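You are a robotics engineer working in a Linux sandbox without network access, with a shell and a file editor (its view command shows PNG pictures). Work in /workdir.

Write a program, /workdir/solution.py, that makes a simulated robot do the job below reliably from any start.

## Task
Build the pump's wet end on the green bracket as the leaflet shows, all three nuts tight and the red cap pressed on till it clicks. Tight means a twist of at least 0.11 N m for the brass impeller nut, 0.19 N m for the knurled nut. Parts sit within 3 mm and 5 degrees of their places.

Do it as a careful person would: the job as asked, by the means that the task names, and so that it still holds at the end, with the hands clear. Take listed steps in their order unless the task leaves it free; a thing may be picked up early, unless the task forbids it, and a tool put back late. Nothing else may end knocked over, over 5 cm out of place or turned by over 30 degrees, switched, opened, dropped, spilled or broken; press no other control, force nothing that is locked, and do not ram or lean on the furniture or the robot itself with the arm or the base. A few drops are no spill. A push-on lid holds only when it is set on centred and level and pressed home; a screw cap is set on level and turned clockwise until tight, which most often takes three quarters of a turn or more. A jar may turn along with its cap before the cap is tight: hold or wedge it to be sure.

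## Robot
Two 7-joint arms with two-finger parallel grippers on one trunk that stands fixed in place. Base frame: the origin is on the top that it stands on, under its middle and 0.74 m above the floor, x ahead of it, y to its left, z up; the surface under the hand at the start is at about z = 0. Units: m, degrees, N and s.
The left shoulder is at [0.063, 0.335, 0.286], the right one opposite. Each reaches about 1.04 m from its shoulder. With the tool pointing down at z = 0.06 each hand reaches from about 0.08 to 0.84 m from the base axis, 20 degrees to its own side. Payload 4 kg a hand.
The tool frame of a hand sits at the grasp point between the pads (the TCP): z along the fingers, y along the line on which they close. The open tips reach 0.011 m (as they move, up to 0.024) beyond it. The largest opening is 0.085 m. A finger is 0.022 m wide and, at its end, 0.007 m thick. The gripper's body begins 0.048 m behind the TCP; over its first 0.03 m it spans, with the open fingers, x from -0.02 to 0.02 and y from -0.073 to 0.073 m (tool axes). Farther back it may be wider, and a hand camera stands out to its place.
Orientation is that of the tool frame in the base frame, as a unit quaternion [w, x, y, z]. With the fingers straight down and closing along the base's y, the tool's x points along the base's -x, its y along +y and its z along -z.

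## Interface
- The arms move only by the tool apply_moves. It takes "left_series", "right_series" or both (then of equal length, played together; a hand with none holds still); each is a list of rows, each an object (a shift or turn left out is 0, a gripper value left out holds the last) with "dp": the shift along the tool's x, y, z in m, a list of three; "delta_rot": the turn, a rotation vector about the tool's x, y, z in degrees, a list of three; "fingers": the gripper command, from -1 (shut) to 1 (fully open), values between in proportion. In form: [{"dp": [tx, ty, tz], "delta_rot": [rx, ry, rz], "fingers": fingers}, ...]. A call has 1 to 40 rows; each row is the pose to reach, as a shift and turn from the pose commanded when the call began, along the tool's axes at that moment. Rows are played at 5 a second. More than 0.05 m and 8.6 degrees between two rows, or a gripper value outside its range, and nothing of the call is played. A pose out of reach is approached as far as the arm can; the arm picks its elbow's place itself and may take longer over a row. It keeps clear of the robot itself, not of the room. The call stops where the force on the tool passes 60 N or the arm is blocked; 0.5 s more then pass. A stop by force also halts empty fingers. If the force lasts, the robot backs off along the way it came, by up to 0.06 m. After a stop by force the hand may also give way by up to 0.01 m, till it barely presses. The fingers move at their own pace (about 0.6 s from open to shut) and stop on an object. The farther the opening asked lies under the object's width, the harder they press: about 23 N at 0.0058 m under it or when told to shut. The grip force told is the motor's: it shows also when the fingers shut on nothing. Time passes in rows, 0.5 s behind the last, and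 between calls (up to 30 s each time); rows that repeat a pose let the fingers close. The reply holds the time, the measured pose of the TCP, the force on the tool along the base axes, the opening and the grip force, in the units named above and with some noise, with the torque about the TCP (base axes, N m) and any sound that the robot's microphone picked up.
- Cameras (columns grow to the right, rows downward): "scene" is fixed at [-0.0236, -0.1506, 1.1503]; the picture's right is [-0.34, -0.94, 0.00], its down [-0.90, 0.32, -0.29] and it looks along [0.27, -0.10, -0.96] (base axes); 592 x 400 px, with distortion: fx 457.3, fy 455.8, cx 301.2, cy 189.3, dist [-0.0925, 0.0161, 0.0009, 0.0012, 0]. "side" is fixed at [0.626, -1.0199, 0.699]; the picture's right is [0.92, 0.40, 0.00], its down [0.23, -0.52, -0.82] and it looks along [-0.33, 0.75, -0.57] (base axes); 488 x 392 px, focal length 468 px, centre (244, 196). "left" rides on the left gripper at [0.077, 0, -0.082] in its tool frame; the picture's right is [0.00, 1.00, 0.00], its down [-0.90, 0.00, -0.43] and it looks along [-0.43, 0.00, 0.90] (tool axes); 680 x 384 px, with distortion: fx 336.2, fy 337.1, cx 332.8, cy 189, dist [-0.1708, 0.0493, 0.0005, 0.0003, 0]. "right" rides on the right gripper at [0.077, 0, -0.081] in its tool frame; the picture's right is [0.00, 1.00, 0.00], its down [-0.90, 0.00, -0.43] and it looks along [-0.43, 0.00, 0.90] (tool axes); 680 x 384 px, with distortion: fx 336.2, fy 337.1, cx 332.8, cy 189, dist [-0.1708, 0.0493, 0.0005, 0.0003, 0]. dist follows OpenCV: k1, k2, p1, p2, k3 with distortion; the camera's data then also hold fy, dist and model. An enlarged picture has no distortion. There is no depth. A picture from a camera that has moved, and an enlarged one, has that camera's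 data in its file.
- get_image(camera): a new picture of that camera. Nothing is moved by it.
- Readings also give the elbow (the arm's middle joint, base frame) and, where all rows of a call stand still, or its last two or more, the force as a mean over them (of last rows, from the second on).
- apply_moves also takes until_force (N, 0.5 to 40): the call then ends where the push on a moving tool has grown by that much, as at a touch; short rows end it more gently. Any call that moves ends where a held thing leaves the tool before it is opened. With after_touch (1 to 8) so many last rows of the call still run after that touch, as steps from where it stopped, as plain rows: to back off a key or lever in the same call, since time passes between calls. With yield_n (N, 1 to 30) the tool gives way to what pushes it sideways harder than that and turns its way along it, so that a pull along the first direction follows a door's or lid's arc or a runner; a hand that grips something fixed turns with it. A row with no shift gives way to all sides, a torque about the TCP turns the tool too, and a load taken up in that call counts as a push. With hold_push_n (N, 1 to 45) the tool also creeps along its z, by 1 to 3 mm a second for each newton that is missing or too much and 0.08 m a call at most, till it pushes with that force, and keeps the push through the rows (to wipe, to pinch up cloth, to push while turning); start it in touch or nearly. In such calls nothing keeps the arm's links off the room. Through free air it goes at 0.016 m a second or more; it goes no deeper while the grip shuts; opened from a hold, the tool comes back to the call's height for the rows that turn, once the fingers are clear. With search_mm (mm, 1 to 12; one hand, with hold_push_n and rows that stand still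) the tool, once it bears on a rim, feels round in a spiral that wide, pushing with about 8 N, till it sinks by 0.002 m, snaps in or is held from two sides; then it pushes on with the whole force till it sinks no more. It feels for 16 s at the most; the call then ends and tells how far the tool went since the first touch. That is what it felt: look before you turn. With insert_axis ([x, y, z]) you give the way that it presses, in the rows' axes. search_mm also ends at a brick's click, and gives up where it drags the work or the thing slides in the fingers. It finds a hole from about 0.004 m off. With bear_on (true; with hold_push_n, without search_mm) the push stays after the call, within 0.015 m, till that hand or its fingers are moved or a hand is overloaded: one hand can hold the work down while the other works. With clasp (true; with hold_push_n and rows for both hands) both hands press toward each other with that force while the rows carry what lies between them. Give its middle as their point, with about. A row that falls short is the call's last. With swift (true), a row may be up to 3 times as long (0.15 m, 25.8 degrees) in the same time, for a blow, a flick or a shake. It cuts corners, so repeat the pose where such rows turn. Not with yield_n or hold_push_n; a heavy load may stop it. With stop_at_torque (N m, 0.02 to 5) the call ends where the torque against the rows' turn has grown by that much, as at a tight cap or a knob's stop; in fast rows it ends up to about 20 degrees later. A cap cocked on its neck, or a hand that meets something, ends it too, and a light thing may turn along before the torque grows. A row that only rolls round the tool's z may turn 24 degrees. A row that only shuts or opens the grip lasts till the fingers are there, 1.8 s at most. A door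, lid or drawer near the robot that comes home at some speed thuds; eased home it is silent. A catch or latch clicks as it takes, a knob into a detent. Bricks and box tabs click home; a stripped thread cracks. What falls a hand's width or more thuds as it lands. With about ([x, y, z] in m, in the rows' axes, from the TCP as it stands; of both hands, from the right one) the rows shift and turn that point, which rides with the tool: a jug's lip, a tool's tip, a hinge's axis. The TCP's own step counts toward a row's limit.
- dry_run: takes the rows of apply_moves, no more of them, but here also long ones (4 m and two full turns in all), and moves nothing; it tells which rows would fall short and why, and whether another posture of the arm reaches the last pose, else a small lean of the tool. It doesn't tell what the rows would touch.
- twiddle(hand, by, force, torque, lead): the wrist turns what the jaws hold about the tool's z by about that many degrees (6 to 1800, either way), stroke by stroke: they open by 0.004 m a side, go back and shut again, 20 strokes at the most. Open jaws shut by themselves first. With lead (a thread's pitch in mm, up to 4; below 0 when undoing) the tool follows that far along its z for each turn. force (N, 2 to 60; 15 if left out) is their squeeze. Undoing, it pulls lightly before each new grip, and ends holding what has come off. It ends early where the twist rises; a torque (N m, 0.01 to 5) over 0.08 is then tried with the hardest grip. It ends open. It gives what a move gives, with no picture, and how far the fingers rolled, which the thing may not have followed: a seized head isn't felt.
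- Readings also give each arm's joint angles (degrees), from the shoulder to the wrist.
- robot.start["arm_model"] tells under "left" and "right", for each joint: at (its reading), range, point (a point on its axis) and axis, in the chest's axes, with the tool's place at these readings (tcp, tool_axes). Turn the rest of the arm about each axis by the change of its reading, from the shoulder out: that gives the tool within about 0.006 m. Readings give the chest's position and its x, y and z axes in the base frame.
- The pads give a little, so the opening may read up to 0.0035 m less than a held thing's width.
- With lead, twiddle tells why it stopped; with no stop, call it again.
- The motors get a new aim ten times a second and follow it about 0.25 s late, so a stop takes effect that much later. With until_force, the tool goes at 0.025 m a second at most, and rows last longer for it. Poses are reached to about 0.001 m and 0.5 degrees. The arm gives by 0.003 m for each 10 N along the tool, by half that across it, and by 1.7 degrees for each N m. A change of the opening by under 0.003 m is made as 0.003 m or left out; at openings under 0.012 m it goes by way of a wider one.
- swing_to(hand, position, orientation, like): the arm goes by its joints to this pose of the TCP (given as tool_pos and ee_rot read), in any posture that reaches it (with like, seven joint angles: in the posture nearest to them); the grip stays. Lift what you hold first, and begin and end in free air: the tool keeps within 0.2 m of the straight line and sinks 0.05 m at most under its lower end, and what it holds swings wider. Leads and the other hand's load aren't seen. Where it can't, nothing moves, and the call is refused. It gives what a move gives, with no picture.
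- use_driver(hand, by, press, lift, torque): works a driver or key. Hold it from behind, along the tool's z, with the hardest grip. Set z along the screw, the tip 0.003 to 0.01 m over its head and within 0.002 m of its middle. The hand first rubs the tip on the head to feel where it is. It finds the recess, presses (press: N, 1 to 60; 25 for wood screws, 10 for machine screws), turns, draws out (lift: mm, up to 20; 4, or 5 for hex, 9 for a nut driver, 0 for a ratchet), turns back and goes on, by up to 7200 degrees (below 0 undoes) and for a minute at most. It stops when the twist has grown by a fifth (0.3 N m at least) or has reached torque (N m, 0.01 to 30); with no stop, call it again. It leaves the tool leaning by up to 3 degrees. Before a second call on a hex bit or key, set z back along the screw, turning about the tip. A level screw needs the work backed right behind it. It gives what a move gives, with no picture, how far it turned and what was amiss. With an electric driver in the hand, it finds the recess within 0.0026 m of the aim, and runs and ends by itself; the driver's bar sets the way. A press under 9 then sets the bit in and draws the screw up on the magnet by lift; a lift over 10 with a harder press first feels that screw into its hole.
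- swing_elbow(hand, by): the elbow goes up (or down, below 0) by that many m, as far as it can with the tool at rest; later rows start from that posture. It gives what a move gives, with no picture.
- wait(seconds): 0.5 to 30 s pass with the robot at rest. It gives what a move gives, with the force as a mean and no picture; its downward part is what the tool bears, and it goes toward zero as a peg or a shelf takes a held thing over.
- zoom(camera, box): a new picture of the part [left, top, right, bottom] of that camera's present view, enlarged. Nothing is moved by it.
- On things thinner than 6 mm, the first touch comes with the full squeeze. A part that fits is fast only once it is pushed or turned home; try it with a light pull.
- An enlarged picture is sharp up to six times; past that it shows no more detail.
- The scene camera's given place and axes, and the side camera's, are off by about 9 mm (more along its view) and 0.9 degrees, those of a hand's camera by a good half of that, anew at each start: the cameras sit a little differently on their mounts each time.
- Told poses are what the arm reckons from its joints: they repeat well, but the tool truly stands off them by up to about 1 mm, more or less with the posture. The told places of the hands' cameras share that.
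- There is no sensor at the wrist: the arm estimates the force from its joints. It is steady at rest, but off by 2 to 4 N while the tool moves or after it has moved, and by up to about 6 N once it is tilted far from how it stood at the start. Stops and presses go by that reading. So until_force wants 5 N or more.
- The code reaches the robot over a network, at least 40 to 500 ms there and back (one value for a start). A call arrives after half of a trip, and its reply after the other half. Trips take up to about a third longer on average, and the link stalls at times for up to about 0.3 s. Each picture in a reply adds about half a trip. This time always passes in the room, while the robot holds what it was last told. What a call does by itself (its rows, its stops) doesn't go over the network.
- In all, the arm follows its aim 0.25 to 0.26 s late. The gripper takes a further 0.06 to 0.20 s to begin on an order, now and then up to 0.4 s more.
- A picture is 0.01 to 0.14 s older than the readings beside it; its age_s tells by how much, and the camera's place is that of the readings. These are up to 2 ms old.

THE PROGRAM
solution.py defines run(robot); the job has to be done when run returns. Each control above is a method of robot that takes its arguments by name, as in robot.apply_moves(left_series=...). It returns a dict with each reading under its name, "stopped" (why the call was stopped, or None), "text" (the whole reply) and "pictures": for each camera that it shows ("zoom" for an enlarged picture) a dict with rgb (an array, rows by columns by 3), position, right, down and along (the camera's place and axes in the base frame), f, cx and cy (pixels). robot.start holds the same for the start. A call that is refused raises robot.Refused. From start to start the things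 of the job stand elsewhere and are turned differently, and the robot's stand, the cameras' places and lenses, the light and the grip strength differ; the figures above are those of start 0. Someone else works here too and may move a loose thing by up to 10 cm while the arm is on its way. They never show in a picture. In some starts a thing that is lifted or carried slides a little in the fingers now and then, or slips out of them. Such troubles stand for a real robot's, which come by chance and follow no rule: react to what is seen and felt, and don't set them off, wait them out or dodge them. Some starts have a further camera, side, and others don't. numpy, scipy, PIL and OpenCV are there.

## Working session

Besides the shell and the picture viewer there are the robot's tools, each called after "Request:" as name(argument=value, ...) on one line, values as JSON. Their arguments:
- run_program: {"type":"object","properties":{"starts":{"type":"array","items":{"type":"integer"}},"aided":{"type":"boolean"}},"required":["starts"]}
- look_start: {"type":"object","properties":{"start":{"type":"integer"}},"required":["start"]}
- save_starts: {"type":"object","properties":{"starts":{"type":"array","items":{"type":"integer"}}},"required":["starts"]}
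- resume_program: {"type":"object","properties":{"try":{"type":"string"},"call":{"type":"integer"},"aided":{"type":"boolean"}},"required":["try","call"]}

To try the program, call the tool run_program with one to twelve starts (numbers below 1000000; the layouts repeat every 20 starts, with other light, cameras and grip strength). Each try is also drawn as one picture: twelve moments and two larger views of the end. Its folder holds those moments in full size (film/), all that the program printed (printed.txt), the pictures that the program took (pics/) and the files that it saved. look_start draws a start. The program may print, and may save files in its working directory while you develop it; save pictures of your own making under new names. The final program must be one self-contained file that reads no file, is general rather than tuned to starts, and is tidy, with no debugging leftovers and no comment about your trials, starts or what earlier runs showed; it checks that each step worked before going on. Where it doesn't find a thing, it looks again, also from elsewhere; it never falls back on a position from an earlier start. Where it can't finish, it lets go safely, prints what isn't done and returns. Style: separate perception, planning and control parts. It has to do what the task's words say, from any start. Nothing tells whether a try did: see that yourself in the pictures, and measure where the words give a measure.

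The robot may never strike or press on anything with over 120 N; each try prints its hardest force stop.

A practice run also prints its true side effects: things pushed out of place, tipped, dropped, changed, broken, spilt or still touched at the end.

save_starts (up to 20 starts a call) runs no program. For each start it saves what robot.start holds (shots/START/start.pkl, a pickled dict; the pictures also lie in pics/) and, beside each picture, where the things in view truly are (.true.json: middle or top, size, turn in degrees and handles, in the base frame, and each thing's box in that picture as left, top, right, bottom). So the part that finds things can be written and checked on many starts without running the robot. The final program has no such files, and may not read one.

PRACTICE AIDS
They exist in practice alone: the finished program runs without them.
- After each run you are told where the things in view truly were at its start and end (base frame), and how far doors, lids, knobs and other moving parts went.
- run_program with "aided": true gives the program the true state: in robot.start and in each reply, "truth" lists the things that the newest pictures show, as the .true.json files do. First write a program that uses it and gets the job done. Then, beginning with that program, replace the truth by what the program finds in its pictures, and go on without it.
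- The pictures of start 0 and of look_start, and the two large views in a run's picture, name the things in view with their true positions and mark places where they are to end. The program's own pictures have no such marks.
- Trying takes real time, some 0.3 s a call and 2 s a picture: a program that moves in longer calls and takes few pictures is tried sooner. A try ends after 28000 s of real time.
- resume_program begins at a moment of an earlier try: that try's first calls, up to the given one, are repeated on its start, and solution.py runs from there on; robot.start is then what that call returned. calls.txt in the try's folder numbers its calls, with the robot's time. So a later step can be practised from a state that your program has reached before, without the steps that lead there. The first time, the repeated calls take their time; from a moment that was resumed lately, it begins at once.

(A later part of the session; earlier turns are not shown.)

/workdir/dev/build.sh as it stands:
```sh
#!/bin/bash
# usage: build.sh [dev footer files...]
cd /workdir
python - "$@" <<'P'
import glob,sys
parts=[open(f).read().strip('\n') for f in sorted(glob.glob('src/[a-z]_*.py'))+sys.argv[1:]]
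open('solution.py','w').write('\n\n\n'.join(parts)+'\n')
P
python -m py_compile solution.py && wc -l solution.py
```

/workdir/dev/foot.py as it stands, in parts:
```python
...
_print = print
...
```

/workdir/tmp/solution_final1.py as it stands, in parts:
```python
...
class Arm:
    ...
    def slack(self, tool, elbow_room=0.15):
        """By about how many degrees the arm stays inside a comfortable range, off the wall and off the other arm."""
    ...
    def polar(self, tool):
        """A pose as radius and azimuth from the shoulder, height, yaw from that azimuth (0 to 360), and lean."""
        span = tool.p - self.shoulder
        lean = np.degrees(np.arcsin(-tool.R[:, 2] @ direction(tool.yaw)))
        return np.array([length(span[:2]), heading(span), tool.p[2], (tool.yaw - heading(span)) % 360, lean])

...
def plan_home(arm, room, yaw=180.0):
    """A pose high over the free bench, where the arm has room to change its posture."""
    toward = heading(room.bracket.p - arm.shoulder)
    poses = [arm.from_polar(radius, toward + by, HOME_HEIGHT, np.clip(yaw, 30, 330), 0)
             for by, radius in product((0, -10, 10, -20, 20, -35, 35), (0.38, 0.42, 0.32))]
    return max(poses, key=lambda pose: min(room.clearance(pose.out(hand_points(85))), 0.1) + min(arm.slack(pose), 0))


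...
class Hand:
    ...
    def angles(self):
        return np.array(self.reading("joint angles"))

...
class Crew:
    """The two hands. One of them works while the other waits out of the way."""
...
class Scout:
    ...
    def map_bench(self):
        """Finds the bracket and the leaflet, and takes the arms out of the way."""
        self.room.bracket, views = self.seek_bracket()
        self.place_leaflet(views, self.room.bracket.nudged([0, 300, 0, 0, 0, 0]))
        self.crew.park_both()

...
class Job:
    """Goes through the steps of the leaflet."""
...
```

Request:
run_program(starts=[312,313,314,315,316,317,318,319,305,301], aided=false)

```text
start 312: the program ran to its end; ended at 1471 s after 527 calls; force stops 0; side effects: none; picture: runs/062_start312/film.png
truly, at the start (base frame, m): ceramic seal ring middle [0.274, 0.298, 0.005], turned 20.0 degrees; spring seal middle [0.27, -0.077, 0.008], turned -90.0 degrees; steel seal chamber middle [0.427, 0.197, 0.014], turned 118.0 degrees; impeller middle [0.19, 0.36, 0.011], turned 104.0 degrees; impeller middle [0.202, 0.223, 0.011], turned 12.0 degrees; impeller middle [0.101, 0.151, 0.011], turned 59.0 degrees; diffuser ring middle [0.202, -0.26, 0.013], turned -174.0 degrees; diffuser ring middle [0.141, -0.136, 0.013], turned -90.0 degrees; inlet cover middle [0.393, -0.189, 0.027], turned -87.0 degrees; brass impeller nut middle [0.319, -0.154, 0.008], turned 7.0 degrees; knurled nut middle [0.297, -0.306, 0.009], turned 18.0 degrees; knurled nut middle [0.229, -0.184, 0.009], turned 93.0 degrees; red dust cap middle [0.122, 0.059, 0.008], turned -152.0 degrees; leaflet middle [0.588, 0.031, 0.133], turned -90.0 degrees
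truly, at the end (base frame, m): ceramic seal ring middle [0.27, 0.049, 0.038], turned 6.0 degrees; spring seal middle [0.27, 0.05, 0.051], turned 79.0 degrees; steel seal chamber middle [0.27, 0.05, 0.048], turned 102.0 degrees; impeller middle [0.27, 0.05, 0.114], turned 27.0 degrees; impeller middle [0.27, 0.05, 0.092], turned 27.0 degrees; impeller middle [0.27, 0.05, 0.07], turned 87.0 degrees; diffuser ring middle [0.269, 0.051, 0.093], turned 176.0 degrees; diffuser ring middle [0.27, 0.05, 0.071], turned -109.0 degrees; inlet cover middle [0.27, 0.05, 0.129], turned -91.0 degrees; brass impeller nut middle [0.27, 0.05, 0.133], turned 31.0 degrees; knurled nut middle [0.27, -0.002, 0.127], turned -107.0 degrees; knurled nut middle [0.27, 0.102, 0.126], turned 58.0 degrees; red dust cap middle [0.27, 0.051, 0.153], turned -122.0 degrees
Trouble with the diffuser ring: it is no longer as it was.
The wet end is built.

start 313: the program ran to its end; ended at 1253 s after 546 calls; force stops 0; side effects: none; picture: runs/062_start313/film.png
truly, at the start (base frame, m): ceramic seal ring middle [0.473, -0.084, 0.005], turned 74.0 degrees; spring seal middle [0.403, 0.152, 0.008], turned 164.0 degrees; steel seal chamber middle [0.124, -0.117, 0.014], turned 4.0 degrees; impeller middle [0.171, 0.21, 0.011], turned 12.0 degrees; impeller middle [0.414, -0.017, 0.011], turned 100.0 degrees; impeller middle [0.239, -0.031, 0.011], turned 143.0 degrees; diffuser ring middle [0.417, -0.2, 0.013], turned -76.0 degrees; diffuser ring middle [0.119, -0.565, 0.013], turned -113.0 degrees; inlet cover middle [0.167, -0.392, 0.027], turned -72.0 degrees; brass impeller nut middle [0.42, -0.36, 0.008], turned 39.0 degrees; knurled nut middle [0.222, -0.237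, 0.009], turned -12.0 degrees; knurled nut middle [0.132, -0.218, 0.009], turned -89.0 degrees; red dust cap middle [0.443, -0.286, 0.008], turned 155.0 degrees; leaflet middle [0.633, -0.143, 0.133], turned -90.0 degrees
truly, at the end (base frame, m): ceramic seal ring middle [0.32, -0.2, 0.038], turned -174.0 degrees; spring seal middle [0.32, -0.2, 0.051], turned 119.0 degrees; steel seal chamber middle [0.32, -0.2, 0.048], turned -11.0 degrees; impeller middle [0.32, -0.2, 0.114], turned 87.0 degrees; impeller middle [0.32, -0.2, 0.07], turned 88.0 degrees; impeller middle [0.32, -0.2, 0.092], turned -152.0 degrees; diffuser ring middle [0.32, -0.2, 0.071], turned -156.0 degrees; diffuser ring middle [0.32, -0.2, 0.093], turned 57.0 degrees; inlet cover middle [0.319, -0.2, 0.129], turned 90.0 degrees; brass impeller nut middle [0.32, -0.2, 0.133], turned 49.0 degrees; knurled nut middle [0.32, -0.148, 0.126], turned -88.0 degrees; knurled nut middle [0.32, -0.252, 0.127], turned 78.0 degrees; red dust cap middle [0.319, -0.199, 0.152], turned 140.0 degrees; leaflet middle [0.633, -0.143, 0.133], turned -90.0 degrees
Trouble with the impeller: it is no longer as it was.
The wet end is built.

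start 314: the program ran to its end; ended at 24 s after 19 calls; force stops 0; side effects: none; picture: runs/062_start314/film.png
truly, at the start (base frame, m): ceramic seal ring middle [0.281, 0.182, 0.005], turned -96.0 degrees; spring seal middle [0.079, 0.031, 0.008], turned 43.0 degrees; steel seal chamber middle [0.022, 0.179, 0.014], turned 23.0 degrees; impeller middle [0.225, 0.403, 0.011], turned -152.0 degrees; impeller middle [0.198, 0.231, 0.011], turned -27.0 degrees; impeller middle [0.401, 0.173, 0.011], turned -70.0 degrees; diffuser ring middle [0.131, -0.069, 0.013], turned -117.0 degrees; diffuser ring middle [0.17, 0.039, 0.013], turned -97.0 degrees; inlet cover middle [0.353, -0.342, 0.027], turned 105.0 degrees; brass impeller nut middle [0.383, 0.092, 0.008], turned -8.0 degrees; knurled nut middle [0.275, -0.342, 0.009], turned 159.0 degrees; knurled nut middle [0.324, -0.098, 0.009], turned 112.0 degrees; red dust cap middle [0.272, -0.207, 0.008], turned -152.0 degrees; leaflet middle [0.572, 0.058, 0.133], turned -89.0 degrees
truly, at the end (base frame, m): ceramic seal ring middle [0.281, 0.182, 0.005], turned -96.0 degrees; spring seal middle [0.079, 0.031, 0.008], turned 43.0 degrees; steel seal chamber middle [0.022, 0.179, 0.014], turned 23.0 degrees; impeller middle [0.225, 0.403, 0.011], turned -152.0 degrees; impeller middle [0.198, 0.231, 0.011], turned -27.0 degrees; impeller middle [0.401, 0.173, 0.011], turned -70.0 degrees; diffuser ring middle [0.131, -0.069, 0.013], turned -117.0 degrees; diffuser ring middle [0.17, 0.039, 0.013], turned -97.0 degrees; inlet cover middle [0.353, -0.342, 0.027], turned 105.0 degrees; brass impeller nut middle [0.383, 0.092, 0.008], turned -8.0 degrees; knurled nut middle [0.275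, -0.342, 0.009], turned 159.0 degrees; knurled nut middle [0.324, -0.098, 0.009], turned 112.0 degrees; red dust cap middle [0.272, -0.207, 0.008], turned -152.0 degrees; leaflet middle [0.572, 0.058, 0.133], turned -89.0 degrees
Stopping: the arms cannot get out of each other's way.
Not done: ceramic seal ring, spring seal, seal chamber, impeller, diffuser ring, impeller, diffuser ring, impeller, brass nut, inlet cover, knurled nut, knurled nut, red cap.

start 315: the program ran to its end; ended at 1236 s after 490 calls; force stops 0; side effects: none; picture: runs/062_start315/film.png
truly, at the start (base frame, m): ceramic seal ring middle [0.16, 0.061, 0.005], turned 127.0 degrees; spring seal middle [0.107, -0.123, 0.008], turned 54.0 degrees; steel seal chamber middle [0.235, -0.049, 0.014], turned 60.0 degrees; impeller middle [0.636, -0.179, 0.011], turned -142.0 degrees; impeller middle [0.443, 0.029, 0.011], turned 45.0 degrees; impeller middle [0.315, -0.098, 0.011], turned -155.0 degrees; diffuser ring middle [0.351, -0.351, 0.013], turned -51.0 degrees; diffuser ring middle [0.612, -0.282, 0.013], turned -139.0 degrees; inlet cover middle [0.748, -0.423, 0.027], turned -145.0 degrees; brass impeller nut middle [0.365, -0.032, 0.008], turned 86.0 degrees; knurled nut middle [0.632, -0.361, 0.009], turned -33.0 degrees; knurled nut middle [0.526, -0.457, 0.009], turned 45.0 degrees; red dust cap middle [0.557, -0.095, 0.008], turned 24.0 degrees; leaflet middle [0.672, 0.006, 0.133], turned -46.0 degrees
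truly, at the end (base frame, m): ceramic seal ring middle [0.438, -0.198, 0.038], turned 70.0 degrees; spring seal middle [0.438, -0.198, 0.051], turned 20.0 degrees; steel seal chamber middle [0.439, -0.198, 0.048], turned -76.0 degrees; impeller middle [0.438, -0.198, 0.114], turned -46.0 degrees; impeller middle [0.438, -0.198, 0.07], turned 75.0 degrees; impeller middle [0.438, -0.198, 0.092], turned 75.0 degrees; diffuser ring middle [0.439, -0.198, 0.07], turned -87.0 degrees; diffuser ring middle [0.438, -0.197, 0.092], turned -115.0 degrees; inlet cover middle [0.438, -0.198, 0.129], turned -45.0 degrees; brass impeller nut middle [0.438, -0.198, 0.134], turned 141.0 degrees; knurled nut middle [0.475, -0.235, 0.127], turned 103.0 degrees; knurled nut middle [0.402, -0.161, 0.126], turned 71.0 degrees; red dust cap middle [0.438, -0.198, 0.152], turned 144.0 degrees
The wet end is built.

start 316: the program ran to its end; ended at 1272 s after 493 calls; force stops 0; side effects: none; picture: runs/062_start316/film.png
truly, at the start (base frame, m): ceramic seal ring middle [0.329, 0.395, 0.005], turned -162.0 degrees; spring seal middle [0.194, 0.347, 0.008], turned 66.0 degrees; steel seal chamber middle [0.164, 0.417, 0.014], turned -71.0 degrees; impeller middle [0.451, 0.15, 0.011], turned 0.0 degrees; impeller middle [0.452, 0.3, 0.011], turned 114.0 degrees; impeller middle [0.252, 0.256, 0.011], turned -71.0 degrees; diffuser ring middle [0.189, -0.262, 0.013], turned 65.0 degrees; diffuser ring middle [0.378, -0.228, 0.013], turned 118.0 degrees; inlet cover middle [0.182, 0.068, 0.027], turned -27.0 degrees; brass impeller nut middle [0.431, 0.22, 0.008], turned 57.0 degrees; knurled nut middle [0.442, 0.037, 0.009], turned -34.0 degrees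; knurled nut middle [0.289, -0.141, 0.009], turned -138.0 degrees; red dust cap middle [0.476, -0.129, 0.008], turned -169.0 degrees; leaflet middle [0.629, 0.135, 0.133], turned -91.0 degrees
truly, at the end (base frame, m): ceramic seal ring middle [0.32, 0.1, 0.038], turned 108.0 degrees; spring seal middle [0.32, 0.1, 0.051], turned 54.0 degrees; steel seal chamber middle [0.32, 0.101, 0.048], turned -116.0 degrees; impeller middle [0.32, 0.1, 0.092], turned 28.0 degrees; impeller middle [0.32, 0.1, 0.07], turned -33.0 degrees; impeller middle [0.32, 0.1, 0.114], turned -94.0 degrees; diffuser ring middle [0.32, 0.1, 0.092], turned -15.0 degrees; diffuser ring middle [0.32, 0.1, 0.07], turned 98.0 degrees; inlet cover middle [0.319, 0.1, 0.129], turned -90.0 degrees; brass impeller nut middle [0.32, 0.1, 0.133], turned 139.0 degrees; knurled nut middle [0.32, 0.152, 0.126], turned -63.0 degrees; knurled nut middle [0.32, 0.048, 0.127], turned 13.0 degrees; red dust cap middle [0.319, 0.1, 0.152], turned 176.0 degrees
The wet end is built.

start 317: the program ran to its end; ended at 1439 s after 542 calls; force stops 0; side effects: none; picture: runs/062_start317/film.png
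truly, at the start (base frame, m): ceramic seal ring middle [0.668, 0.202, 0.005], turned -155.0 degrees; spring seal middle [0.371, 0.251, 0.008], turned 116.0 degrees; steel seal chamber middle [0.486, 0.406, 0.014], turned 50.0 degrees; impeller middle [0.544, 0.13, 0.011], turned 136.0 degrees; impeller middle [0.169, 0.138, 0.011], turned -120.0 degrees; impeller middle [0.436, 0.169, 0.011], turned 132.0 degrees; diffuser ring middle [0.124, -0.063, 0.013], turned -139.0 degrees; diffuser ring middle [0.42, -0.008, 0.013], turned -84.0 degrees; inlet cover middle [-0.072, -0.15, 0.027], turned -45.0 degrees; brass impeller nut middle [0.323, 0.172, 0.008], turned -68.0 degrees; knurled nut middle [0.155, -0.27, 0.009], turned -162.0 degrees; knurled nut middle [0.161, -0.133, 0.009], turned 154.0 degrees; red dust cap middle [0.262, 0.276, 0.008], turned 160.0 degrees; leaflet middle [0.564, -0.109, 0.133], turned -135.0 degrees
truly, at the end (base frame, m): ceramic seal ring middle [0.297, 0.056, 0.038], turned -136.0 degrees; spring seal middle [0.297, 0.057, 0.051], turned 9.0 degrees; steel seal chamber middle [0.297, 0.057, 0.048], turned 64.0 degrees; impeller middle [0.297, 0.057, 0.07], turned 163.0 degrees; impeller middle [0.297, 0.057, 0.114], turned -77.0 degrees; impeller middle [0.297, 0.057, 0.092], turned 163.0 degrees; diffuser ring middle [0.297, 0.057, 0.092], turned -54.0 degrees; diffuser ring middle [0.297, 0.057, 0.07], turned -118.0 degrees; inlet cover middle [0.297, 0.057, 0.129], turned -135.0 degrees; brass impeller nut middle [0.297, 0.057, 0.133], turned -48.0 degrees; knurled nut middle [0.334, 0.093, 0.126], turned 160.0 degrees; knurled nut middle [0.26, 0.02, 0.127], turned -111.0 degrees; red dust cap middle [0.297, 0.057,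 0.152], turned 125.0 degrees
Trouble with the inlet cover: it is no longer as it was.
The wet end is built.

start 318: the program ran to its end; ended at 1384 s after 634 calls; force stops 0; side effects: none; picture: runs/062_start318/film.png
truly, at the start (base frame, m): ceramic seal ring middle [0.379, -0.395, 0.005], turned -150.0 degrees; spring seal middle [0.316, 0.031, 0.008], turned 40.0 degrees; steel seal chamber middle [0.27, -0.024, 0.014], turned -130.0 degrees; impeller middle [0.302, 0.111, 0.011], turned 2.0 degrees; impeller middle [0.193, -0.232, 0.011], turned 109.0 degrees; impeller middle [0.364, -0.068, 0.011], turned -103.0 degrees; diffuser ring middle [0.356, -0.304, 0.013], turned -52.0 degrees; diffuser ring middle [0.514, -0.338, 0.013], turned -145.0 degrees; inlet cover middle [0.514, -0.128, 0.027], turned 169.0 degrees; brass impeller nut middle [0.425, 0.046, 0.008], turned -154.0 degrees; knurled nut middle [0.541, -0.58, 0.009], turned 123.0 degrees; knurled nut middle [0.588, -0.241, 0.009], turned -62.0 degrees; red dust cap middle [0.536, -0.503, 0.008], turned 38.0 degrees; leaflet middle [0.658, 0.01, 0.133], turned -46.0 degrees
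truly, at the end (base frame, m): ceramic seal ring middle [0.438, -0.197, 0.038], turned -111.0 degrees; spring seal middle [0.439, -0.198, 0.051], turned -55.0 degrees; steel seal chamber middle [0.439, -0.198, 0.048], turned 139.0 degrees; impeller middle [0.439, -0.198, 0.092], turned 71.0 degrees; impeller middle [0.438, -0.198, 0.114], turned 10.0 degrees; impeller middle [0.438, -0.198, 0.07], turned 132.0 degrees; diffuser ring middle [0.438, -0.199, 0.092], turned 25.0 degrees; diffuser ring middle [0.439, -0.198, 0.07], turned -135.0 degrees; inlet cover middle [0.438, -0.199, 0.129], turned 135.0 degrees; brass impeller nut middle [0.438, -0.198, 0.133], turned -37.0 degrees; knurled nut middle [0.402, -0.161, 0.126], turned 101.0 degrees; knurled nut middle [0.475, -0.235, 0.127], turned 123.0 degrees; red dust cap middle [0.438, -0.199, 0.152], turned 67.0 degrees
Trouble with the impeller: the impeller left the fingers.
Trouble with the impeller: the impeller left the fingers.
Trouble with the knurled nut: the knurled nut left the fingers.
The wet end is built.

start 319: the program ran to its end; ended at 1310 s after 551 calls; force stops 0; side effects: none; picture: runs/062_start319/film.png
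truly, at the start (base frame, m): ceramic seal ring middle [0.241, -0.131, 0.005], turned -28.0 degrees; spring seal middle [0.395, 0.131, 0.008], turned 128.0 degrees; steel seal chamber middle [0.346, -0.109, 0.014], turned -107.0 degrees; impeller middle [0.247, -0.039, 0.011], turned 103.0 degrees; impeller middle [0.224, 0.038, 0.011], turned 143.0 degrees; impeller middle [0.086, 0.09, 0.011], turned 82.0 degrees; diffuser ring middle [0.558, -0.099, 0.013], turned 13.0 degrees; diffuser ring middle [0.79, 0.078, 0.013], turned 104.0 degrees; inlet cover middle [0.575, 0.08, 0.027], turned -31.0 degrees; brass impeller nut middle [0.692, -0.236, 0.008], turned 175.0 degrees; knurled nut middle [0.439, -0.144, 0.009], turned 157.0 degrees; knurled nut middle [0.627, -0.114, 0.009], turned -128.0 degrees; red dust cap middle [0.48, 0.184, 0.008], turned 90.0 degrees; leaflet middle [0.444, 0.327, 0.133], turned 1.0 degrees
truly, at the end (base frame, m): ceramic seal ring middle [0.4, 0.02, 0.038], turned -90.0 degrees; spring seal middle [0.4, 0.02, 0.051], turned 125.0 degrees; steel seal chamber middle [0.401, 0.02, 0.048], turned -137.0 degrees; impeller middle [0.4, 0.02, 0.092], turned 118.0 degrees; impeller middle [0.4, 0.02, 0.07], turned 178.0 degrees; impeller middle [0.4, 0.02, 0.114], turned -2.0 degrees; diffuser ring middle [0.4, 0.02, 0.071], turned 18.0 degrees; diffuser ring middle [0.4, 0.02, 0.093], turned 48.0 degrees; inlet cover middle [0.4, 0.02, 0.129], turned -1.0 degrees; brass impeller nut middle [0.4, 0.02, 0.133], turned -51.0 degrees; knurled nut middle [0.452, 0.02, 0.127], turned 100.0 degrees; knurled nut middle [0.348, 0.02, 0.126], turned -160.0 degrees; red dust cap middle [0.4, 0.02, 0.152], turned 140.0 degrees; leaflet middle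 [0.444, 0.327, 0.133], turned 1.0 degrees
Trouble with the spring seal: it is no longer as it was.
The wet end is built.

start 305: the program ran to its end; ended at 1383 s after 613 calls; force stops 0; side effects: none; picture: runs/062_start305/film.png
truly, at the start (base frame, m): ceramic seal ring middle [0.099, 0.09, 0.005], turned 103.0 degrees; spring seal middle [0.094, 0.043, 0.008], turned -106.0 degrees; steel seal chamber middle [0.383, 0.271, 0.014], turned 41.0 degrees; impeller middle [0.104, -0.024, 0.011], turned -173.0 degrees; impeller middle [0.243, 0.145, 0.011], turned -22.0 degrees; impeller middle [0.137, 0.168, 0.011], turned 60.0 degrees; diffuser ring middle [0.374, -0.155, 0.013], turned 19.0 degrees; diffuser ring middle [0.091, -0.442, 0.013], turned -130.0 degrees; inlet cover middle [0.238, -0.328, 0.027], turned -54.0 degrees; brass impeller nut middle [0.31, 0.11, 0.008], turned -50.0 degrees; knurled nut middle [0.125, -0.199, 0.009], turned -74.0 degrees; knurled nut middle [0.074, -0.222, 0.009], turned 29.0 degrees; red dust cap middle [0.34, 0.018, 0.008], turned 138.0 degrees; leaflet middle [0.532, -0.03, 0.133], turned -89.0 degrees
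truly, at the end (base frame, m): ceramic seal ring middle [0.22, -0.001, 0.038], turned 103.0 degrees; spring seal middle [0.22, 0.0, 0.051], turned -41.0 degrees; steel seal chamber middle [0.22, 0.0, 0.048], turned -79.0 degrees; impeller middle [0.22, 0.0, 0.114], turned 147.0 degrees; impeller middle [0.22, 0.0, 0.07], turned -32.0 degrees; impeller middle [0.22, 0.0, 0.092], turned 147.0 degrees; diffuser ring middle [0.22, 0.0, 0.07], turned -82.0 degrees; diffuser ring middle [0.22, 0.0, 0.092], turned -49.0 degrees; inlet cover middle [0.219, 0.001, 0.129], turned -90.0 degrees; brass impeller nut middle [0.22, 0.0, 0.133], turned -105.0 degrees; knurled nut middle [0.22, -0.052, 0.127], turned -1.0 degrees; knurled nut middle [0.22, 0.052, 0.126], turned -76.0 degrees; red dust cap middle [0.219, 0.001, 0.152], turned 123.0 degrees
Trouble with the impeller: it is no longer as it was.
Trouble with the impeller: it is no longer as it was.
The wet end is built.

start 301: the program ran to its end; ended at 1394 s after 612 calls; force stops 0; side effects: none; picture: runs/062_start301/film.png
truly, at the start (base frame, m): ceramic seal ring middle [0.388, 0.13, 0.005], turned 77.0 degrees; spring seal middle [0.299, 0.338, 0.008], turned -164.0 degrees; steel seal chamber middle [0.385, 0.265, 0.014], turned -35.0 degrees; impeller middle [0.206, 0.432, 0.011], turned 46.0 degrees; impeller middle [0.524, 0.42, 0.011], turned -97.0 degrees; impeller middle [0.368, 0.441, 0.011], turned -162.0 degrees; diffuser ring middle [0.227, 0.329, 0.013], turned -168.0 degrees; diffuser ring middle [0.402, 0.035, 0.013], turned -151.0 degrees; inlet cover middle [0.259, -0.124, 0.027], turned 88.0 degrees; brass impeller nut middle [0.103, -0.223, 0.008], turned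 164.0 degrees; knurled nut middle [0.079, -0.024, 0.009], turned 140.0 degrees; knurled nut middle [0.308, -0.236, 0.009], turned 106.0 degrees; red dust cap middle [0.405, -0.125, 0.008], turned 60.0 degrees; leaflet middle [0.568, 0.096, 0.133], turned -93.0 degrees
truly, at the end (base frame, m): ceramic seal ring middle [0.271, 0.15, 0.038], turned 52.0 degrees; spring seal middle [0.27, 0.15, 0.051], turned -99.0 degrees; steel seal chamber middle [0.27, 0.15, 0.048], turned -6.0 degrees; impeller middle [0.27, 0.15, 0.092], turned -150.0 degrees; impeller middle [0.27, 0.15, 0.114], turned 29.0 degrees; impeller middle [0.27, 0.15, 0.07], turned 30.0 degrees; diffuser ring middle [0.269, 0.15, 0.093], turned 38.0 degrees; diffuser ring middle [0.269, 0.15, 0.071], turned -171.0 degrees; inlet cover middle [0.27, 0.15, 0.129], turned 90.0 degrees; brass impeller nut middle [0.27, 0.15, 0.134], turned -113.0 degrees; knurled nut middle [0.27, 0.202, 0.126], turned 97.0 degrees; knurled nut middle [0.27, 0.098, 0.127], turned -7.0 degrees; red dust cap middle [0.27, 0.151, 0.152], turned -175.0 degrees; leaflet middle [0.568, 0.096, 0.133], turned -93.0 degrees
Trouble with the knurled nut: it is no longer as it was.
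The wet end is built.
```

View /workdir/runs/062_start314/film.png

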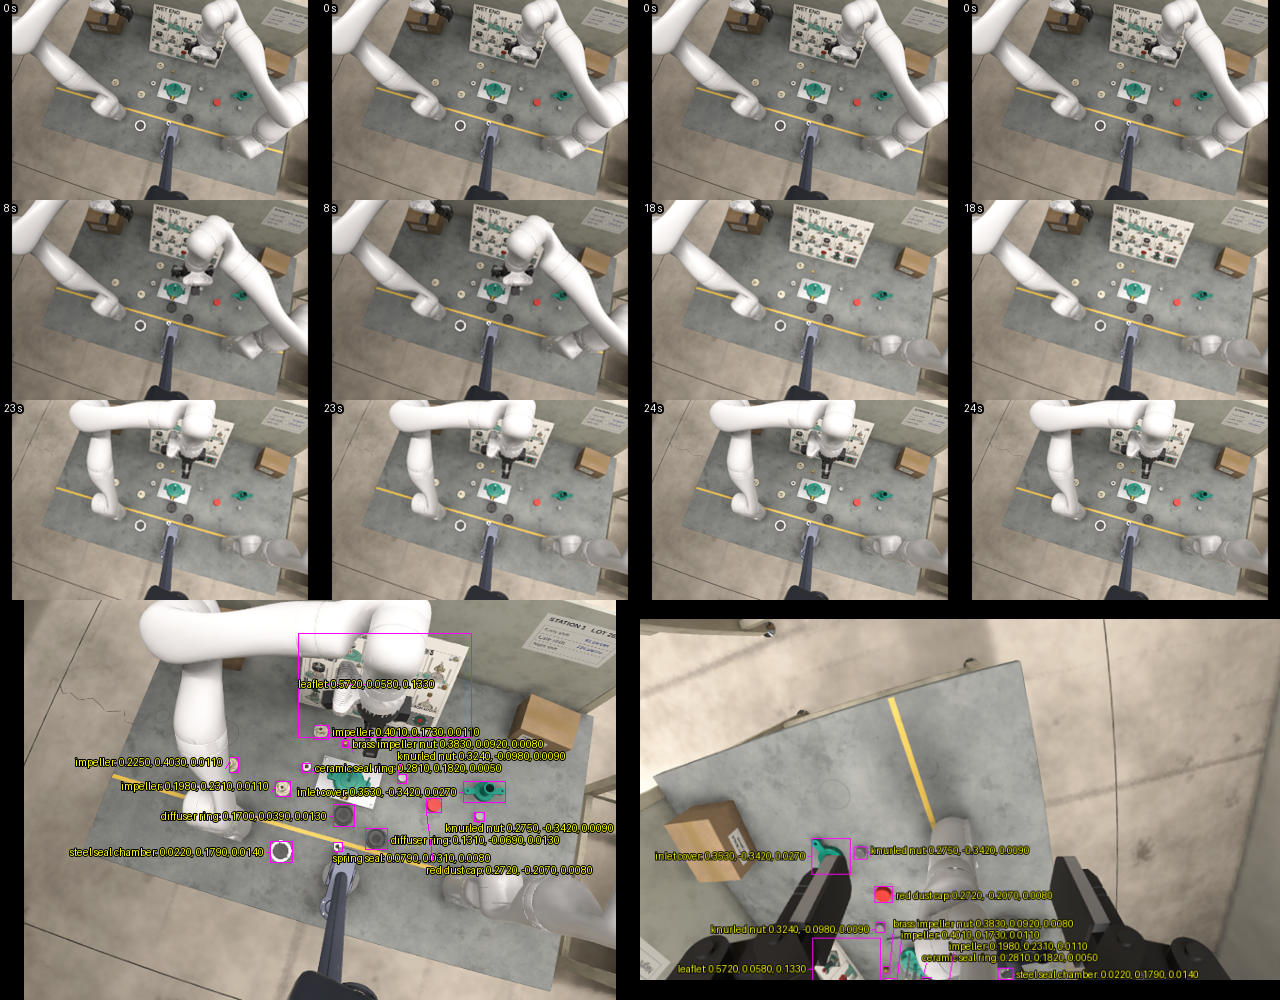

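```bash
cd /workdir; cut -c1-150 runs/062_start314/calls.txt | head -30; cat > tmp/exp.py <<'EOF'
_park = Crew.park
def park(self, hand):
    _print('park', hand.side, 'aim', hand.arm.polar(hand.aim).round(2), 'q', hand.angles.round(), 'slack', round(hand.arm.slack(hand.aim), 1), 'home', hand.arm.polar(plan_home(hand.arm, self.room, hand.arm.polar(hand.aim)[3])).round(2), 'parking', hand.arm.polar(hand.arm.parking).round(2))
    try: _park(self, hand)
    except Trouble as t:
        _print('   ->', t); raise
Crew.park = park
def _run(robot):
    job = Job(robot)
    try: job.scout.map_bench()
    except Trouble as t: _print(t)
    _print('bracket', job.room.bracket.p, job.room.bracket.yaw, 'leaflet', job.room.leaflet.p, job.room.leaflet.yaw)
EOF
dev/build.sh dev/dbg.py dev/foot.py tmp/exp.py
```

```text
1 0.1 s get_image
2 0.1 s get_image
3 0.3 s get_image
4 0.4 s get_image
5 1.8 s zoom
6 1.9 s zoom
7 2.0 s zoom
8 2.1 s zoom
9 2.2 s zoom
10 2.4 s zoom
11 2.5 s zoom
12 2.5 s zoom
13 8.4 s apply_moves
14 17.7 s swing_to
15 20.8 s apply_moves
16 21.6 s apply_moves
17 22.4 s apply_moves
18 23.2 s apply_moves
19 24.1 s apply_moves
2715 solution.py
```

Request:
resume_program(try="062_start314", call=0)

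```text
refused: call: 1 to 19 in that try
```

Request:
run_program(starts=[314], aided=true)

```text
start 314: the program ran to its end; ended at 24 s after 19 calls; force stops 0; side effects: none; picture: runs/063_start314/film.png
truly, at the start (base frame, m): ceramic seal ring middle [0.281, 0.182, 0.005], turned -96.0 degrees; spring seal middle [0.079, 0.031, 0.008], turned 43.0 degrees; steel seal chamber middle [0.022, 0.179, 0.014], turned 23.0 degrees; impeller middle [0.225, 0.403, 0.011], turned -152.0 degrees; impeller middle [0.198, 0.231, 0.011], turned -27.0 degrees; impeller middle [0.401, 0.173, 0.011], turned -70.0 degrees; diffuser ring middle [0.131, -0.069, 0.013], turned -117.0 degrees; diffuser ring middle [0.17, 0.039, 0.013], turned -97.0 degrees; inlet cover middle [0.353, -0.342, 0.027], turned 105.0 degrees; brass impeller nut middle [0.383, 0.092, 0.008], turned -8.0 degrees; knurled nut middle [0.275, -0.342, 0.009], turned 159.0 degrees; knurled nut middle [0.324, -0.098, 0.009], turned 112.0 degrees; red dust cap middle [0.272, -0.207, 0.008], turned -152.0 degrees; leaflet middle [0.572, 0.058, 0.133], turned -89.0 degrees
truly, at the end (base frame, m): ceramic seal ring middle [0.281, 0.182, 0.005], turned -96.0 degrees; spring seal middle [0.079, 0.031, 0.008], turned 43.0 degrees; steel seal chamber middle [0.022, 0.179, 0.014], turned 23.0 degrees; impeller middle [0.225, 0.403, 0.011], turned -152.0 degrees; impeller middle [0.198, 0.231, 0.011], turned -27.0 degrees; impeller middle [0.401, 0.173, 0.011], turned -70.0 degrees; diffuser ring middle [0.131, -0.069, 0.013], turned -117.0 degrees; diffuser ring middle [0.17, 0.039, 0.013], turned -97.0 degrees; inlet cover middle [0.353, -0.342, 0.027], turned 105.0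 degrees; brass impeller nut middle [0.383, 0.092, 0.008], turned -8.0 degrees; knurled nut middle [0.275, -0.342, 0.009], turned 159.0 degrees; knurled nut middle [0.324, -0.098, 0.009], turned 112.0 degrees; red dust cap middle [0.272, -0.207, 0.008], turned -152.0 degrees; leaflet middle [0.572, 0.058, 0.133], turned -89.0 degrees
park right aim [  0.44  44.42   0.34 315.58   0.  ] q [ 44.  18.   0.  78.  -0.  84. 136.] slack 24.4 home [  0.38  61.06   0.42 315.58  -0.  ] parking [   0.3 -105.     0.5  180.    -0. ]
park left aim [  0.35   4.28   0.42 355.72  -0.11] q [114. -31.  76.  82.  31. 104. 148.] slack -15.6 home [  0.38 -53.13   0.42 330.    -0.  ] parking [  0.3 105.    0.5 180.   -0. ]
   -> the arm fell short
park left aim [  0.38 -51.78   0.42 330.71  -0.03] q [176. -32.  82.  78.  33. 105. 175.] slack 9.1 home [  0.38 -53.13   0.42 330.    -0.  ] parking [  0.3 105.    0.5 180.   -0. ]
   -> the arm fell short
park left aim [  0.38 -52.12   0.42 330.63  -0.14] q [176. -32.  82.  78.  33. 105. 175.] slack 9.6 home [  0.38 -53.13   0.42 330.    -0.  ] parking [  0.3 105.    0.5 180.   -0. ]
   -> the arm fell short
park left aim [  0.38 -52.41   0.42 330.12  -0.72] q [175. -32.  81.  78.  33. 104. 176.] slack 10.2 home [  0.38 -53.13   0.42 330.    -0.  ] parking [  0.3 105.    0.5 180.   -0. ]
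   -> the arm fell short
park left aim [  0.38 -52.47   0.42 330.02  -0.64] q [175. -32.  81.  78.  33. 104. 176.] slack 10.4 home [  0.38 -53.13   0.42 330.    -0.  ] parking [  0.3 105.    0.5 180.   -0. ]
   -> the arm fell short
the arms cannot get out of each other's way
bracket [0.27 0.05 0.  ] -89.5373237565931 leaflet [0.57 0.06 0.  ] -90.5373237565931
real 16 cpu 6
```

```bash
cd /workdir; cut -c1-330 runs/063_start314/trace.txt | head -30
```

```text
  find_bracket None
  find_bracket (array([270.02,  49.91,   0.  ]), -89.5)
  leaflet [574.97  57.37   0.  ] -89.5 0.57
  leaflet [574.97  57.37   0.  ] -90.5 0.58
  #13 t=8.2 apply r n=5  p=[243.5, 2.6, 420.0] yaw=16.8 F=[0.5, 0.6, 0.1] w=85.2 q=[54, 9, -9, 76, 2, 95, 134] 
  #14 t=17.5 swing r n=0  p=[-17.5, -620.5, 500.2] yaw=74.9 F=[1.2, 1.0, 0.8] w=85.2 q=[-78, 0, 28, 71, 0, 109, 0] 
  #15 t=20.6 apply l n=12  p=[293.9, 32.9, 419.4] yaw=-81.1 F=[1.3, 0.1, -0.1] w=85.2 q=[176, -32, 82, 78, 33, 105, 175] {'left hand out of reach, approached as far as the arm can': 'row 12 (row 12: joint 1, 7 at its end (1 is at the shoulder); short by 0.01 m and 2.0 degrees)'}
  #16 t=21.4 apply l n=1  p=[291.8, 32.0, 419.5] yaw=-81.5 F=[2.0, -0.5, 1.7] w=85.2 q=[176, -32, 82, 78, 33, 105, 175] {'left hand out of reach, approached as far as the arm can': 'row 1 (row 1: joint 1, 7 at its end (1 is at the shoulder); short by 0.007 m and 1.0 degrees)'}
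  #17 t=22.2 apply l n=1  p=[290.2, 30.9, 419.5] yaw=-82.3 F=[1.7, -0.4, 1.8] w=85.2 q=[175, -32, 81, 78, 33, 104, 176] {'left hand out of reach, approached as far as the arm can': 'row 1 (row 1: joint 1, 7 at its end (1 is at the shoulder); short by 0.006 m and 1.0 degrees)'}
  #18 t=23.0 apply l n=1  p=[289.7, 30.9, 419.5] yaw=-82.5 F=[1.0, -0.6, -0.2] w=85.2 q=[175, -32, 81, 78, 33, 104, 176] {'left hand out of reach, approached as far as the arm can': 'row 1 (row 1: joint 1, 7 at its end (1 is at the shoulder); short by 0.005 m and 1.0 degrees)'}
  #19 t=23.8 apply l n=1  p=[288.5, 30.7, 419.2] yaw=-82.5 F=[0.8, -0.2, 0.4] w=85.2 q=[175, -32, 81, 78, 33, 104, 176] {'left hand out of reach, approached as far as the arm can': 'row 1 (row 1: joint 1, 7 at its end (1 is at the shoulder); short by 0.005 m and 1.0 degrees)'}
real 16 cpu 6
```

```bash
cd /workdir && grep -n "def go_home" -A60 src/g_crew.py && grep -n "def park_both" -A50 src/*.py && grep -n "def swing" -A60 src/g_crew.py && cat tmp/exp.py
```

```text
48:    def go_home(self, hand, most_twist=MOST_TWIST):
49-        """Takes a hand high over the bench, and there brings its elbow up again if it has wandered."""
50-        home = plan_home(hand.arm, self.room, hand.arm.polar(hand.aim)[3])
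51-        self.go(hand, home)
52-        if hand.twist > most_twist:
53-            self.swing(hand, home)
54-
55-    def park(self, hand):
56-        self.go_home(hand)
57-        self.swing(hand, hand.arm.parking)
58-        self.active = None
59-
60-    def park_both(self):
61-        """Gives each arm its place to wait and takes it there, the one that is in the other's way first."""
62-        waiting = sorted(self.hands.values(), key=lambda hand: length(hand.pose.p - self.room.bracket.p))
63-        for hand in waiting:
64-            hand.arm.parking = plan_parking(hand.arm, self.room, self.other(hand).arm)
65-        for _ in range(6):
66-            hand = waiting.pop(0)
67-            hand.arm.neighbour = self.other(hand).skeleton
68-            try:
69-                self.park(hand)
70-            except Trouble:
71-                waiting.append(hand)
72-            if not waiting:
73-                for hand in self.hands.values():
74-                    hand.arm.neighbour = self.other(hand).skeleton
75-                return
76-        raise Trouble("the arms cannot get out of each other's way")
77-
78-    def engage(self, hand):
79-        """Makes this the working hand, with its elbow well up."""
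80-        if self.active is not hand:
81-            if self.active:
82-                self.park(self.active)
83-            hand.arm.neighbour = self.other(hand).skeleton
84-            self.swing(hand, plan_home(hand.arm, self.room))
85-            self.active = hand
86-        elif hand.twist > MOST_TWIST and not hand.held:
87-            self.go_home(hand)
88-
89-    def travel(self, hand, goal, rest=0):
90-        self.engage(hand)
91-        self.go(hand, goal, rest)
92-
93-    def turn_eye(self, hand, point, yaw, lean, distance):
94-        """Turns the hand's camera on a point, from about the side that is asked. Returns whether that could be done."""
95-        self.engage(hand)
96-        poses = plan_eyes(hand.arm, self.room, hand.mount, point, yaw, lean, distance)
97-        return any(self.try_to_go(hand, pose) for pose in islice(poses, 8))
98-
99-
100-class Scout:
101-    """Finds out where things are, and enters them in the room."""
102-
103-    def __init__(self, crew):
104-        self.crew, self.room, self.hands = crew, crew.room, list(crew.hands.values())
105-        pictures = crew.link.readings["pictures"]
106-        self.fixed_cameras = {name: Lens(picture) for name, picture in pictures.items() if name not in SIDES}
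107-
108-    def fixed_view(self, camera, box=None):
src/g_crew.py:60:    def park_both(self):
src/g_crew.py-61-        """Gives each arm its place to wait and takes it there, the one that is in the other's way first."""
src/g_crew.py-62-        waiting = sorted(self.hands.values(), key=lambda hand: length(hand.pose.p - self.room.bracket.p))
src/g_crew.py-63-        for hand in waiting:
src/g_crew.py-64-            hand.arm.parking = plan_parking(hand.arm, self.room, self.other(hand).arm)
src/g_crew.py-65-        for _ in range(6):
src/g_crew.py-66-            hand = waiting.pop(0)
src/g_crew.py-67-            hand.arm.neighbour = self.other(hand).skeleton
src/g_crew.py-68-            try:
src/g_crew.py-69-                self.park(hand)
src/g_crew.py-70-            except Trouble:
src/g_crew.py-71-                waiting.append(hand)
src/g_crew.py-72-            if not waiting:
src/g_crew.py-73-                for hand in self.hands.values():
src/g_crew.py-74-                    hand.arm.neighbour = self.other(hand).skeleton
src/g_crew.py-75-                return
src/g_crew.py-76-        raise Trouble("the arms cannot get out of each other's way")
src/g_crew.py-77-
src/g_crew.py-78-    def engage(self, hand):
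src/g_crew.py-79-        """Makes this the working hand, with its elbow well up."""
src/g_crew.py-80-        if self.active is not hand:
src/g_crew.py-81-            if self.active:
src/g_crew.py-82-                self.park(self.active)
src/g_crew.py-83-            hand.arm.neighbour = self.other(hand).skeleton
src/g_crew.py-84-            self.swing(hand, plan_home(hand.arm, self.room))
src/g_crew.py-85-            self.active = hand
src/g_crew.py-86-        elif hand.twist > MOST_TWIST and not hand.held:
src/g_crew.py-87-            self.go_home(hand)
src/g_crew.py-88-
src/g_crew.py-89-    def travel(self, hand, goal, rest=0):
src/g_crew.py-90-        self.engage(hand)
src/g_crew.py-91-        self.go(hand, goal, rest)
src/g_crew.py-92-
src/g_crew.py-93-    def turn_eye(self, hand, point, yaw, lean, distance):
src/g_crew.py-94-        """Turns the hand's camera on a point, from about the side that is asked. Returns whether that could be done."""
src/g_crew.py-95-        self.engage(hand)
src/g_crew.py-96-        poses = plan_eyes(hand.arm, self.room, hand.mount, point, yaw, lean, distance)
src/g_crew.py-97-        return any(self.try_to_go(hand, pose) for pose in islice(poses, 8))
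src/g_crew.py-98-
src/g_crew.py-99-
src/g_crew.py-100-class Scout:
src/g_crew.py-101-    """Finds out where things are, and enters them in the room."""
src/g_crew.py-102-
src/g_crew.py-103-    def __init__(self, crew):
src/g_crew.py-104-        self.crew, self.room, self.hands = crew, crew.room, list(crew.hands.values())
src/g_crew.py-105-        pictures = crew.link.readings["pictures"]
src/g_crew.py-106-        self.fixed_cameras = {name: Lens(picture) for name, picture in pictures.items() if name not in SIDES}
src/g_crew.py-107-
src/g_crew.py-108-    def fixed_view(self, camera, box=None):
src/g_crew.py-109-        if box:
src/g_crew.py-110-            picture = self.crew.link.call("zoom", camera=camera, box=box)["pictures"]["zoom"]
41:    def swing(self, hand, goal):
42-        """Takes a hand to a pose high over everything: by its joints, else by a detour, else in its present posture."""
43-        if not hand.swing(goal):
44-            took_detour = any(hand.swing(pose) for pose in plan_detours(hand.arm, self.room, hand.aim, goal))
45-            if not (took_detour and hand.swing(goal)):
46-                self.go(hand, goal)
47-
48-    def go_home(self, hand, most_twist=MOST_TWIST):
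49-        """Takes a hand high over the bench, and there brings its elbow up again if it has wandered."""
50-        home = plan_home(hand.arm, self.room, hand.arm.polar(hand.aim)[3])
51-        self.go(hand, home)
52-        if hand.twist > most_twist:
53-            self.swing(hand, home)
54-
55-    def park(self, hand):
56-        self.go_home(hand)
57-        self.swing(hand, hand.arm.parking)
58-        self.active = None
59-
60-    def park_both(self):
61-        """Gives each arm its place to wait and takes it there, the one that is in the other's way first."""
62-        waiting = sorted(self.hands.values(), key=lambda hand: length(hand.pose.p - self.room.bracket.p))
63-        for hand in waiting:
64-            hand.arm.parking = plan_parking(hand.arm, self.room, self.other(hand).arm)
65-        for _ in range(6):
66-            hand = waiting.pop(0)
67-            hand.arm.neighbour = self.other(hand).skeleton
68-            try:
69-                self.park(hand)
70-            except Trouble:
71-                waiting.append(hand)
72-            if not waiting:
73-                for hand in self.hands.values():
74-                    hand.arm.neighbour = self.other(hand).skeleton
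75-                return
76-        raise Trouble("the arms cannot get out of each other's way")
77-
78-    def engage(self, hand):
79-        """Makes this the working hand, with its elbow well up."""
80-        if self.active is not hand:
81-            if self.active:
82-                self.park(self.active)
83-            hand.arm.neighbour = self.other(hand).skeleton
84-            self.swing(hand, plan_home(hand.arm, self.room))
85-            self.active = hand
86-        elif hand.twist > MOST_TWIST and not hand.held:
87-            self.go_home(hand)
88-
89-    def travel(self, hand, goal, rest=0):
90-        self.engage(hand)
91-        self.go(hand, goal, rest)
92-
93-    def turn_eye(self, hand, point, yaw, lean, distance):
94-        """Turns the hand's camera on a point, from about the side that is asked. Returns whether that could be done."""
95-        self.engage(hand)
96-        poses = plan_eyes(hand.arm, self.room, hand.mount, point, yaw, lean, distance)
97-        return any(self.try_to_go(hand, pose) for pose in islice(poses, 8))
98-
99-
100-class Scout:
101-    """Finds out where things are, and enters them in the room."""
_park = Crew.park
def park(self, hand):
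    _print('park', hand.side, 'aim', hand.arm.polar(hand.aim).round(2), 'q', hand.angles.round(), 'slack', round(hand.arm.slack(hand.aim), 1), 'home', hand.arm.polar(plan_home(hand.arm, self.room, hand.arm.polar(hand.aim)[3])).round(2), 'parking', hand.arm.polar(hand.arm.parking).round(2))
    try: _park(self, hand)
    except Trouble as t:
        _print('   ->', t); raise
Crew.park = park
def _run(robot):
    job = Job(robot)
    try: job.scout.map_bench()
    except Trouble as t: _print(t)
    _print('bracket', job.room.bracket.p, job.room.bracket.yaw, 'leaflet', job.room.leaflet.p, job.room.leaflet.yaw)
```

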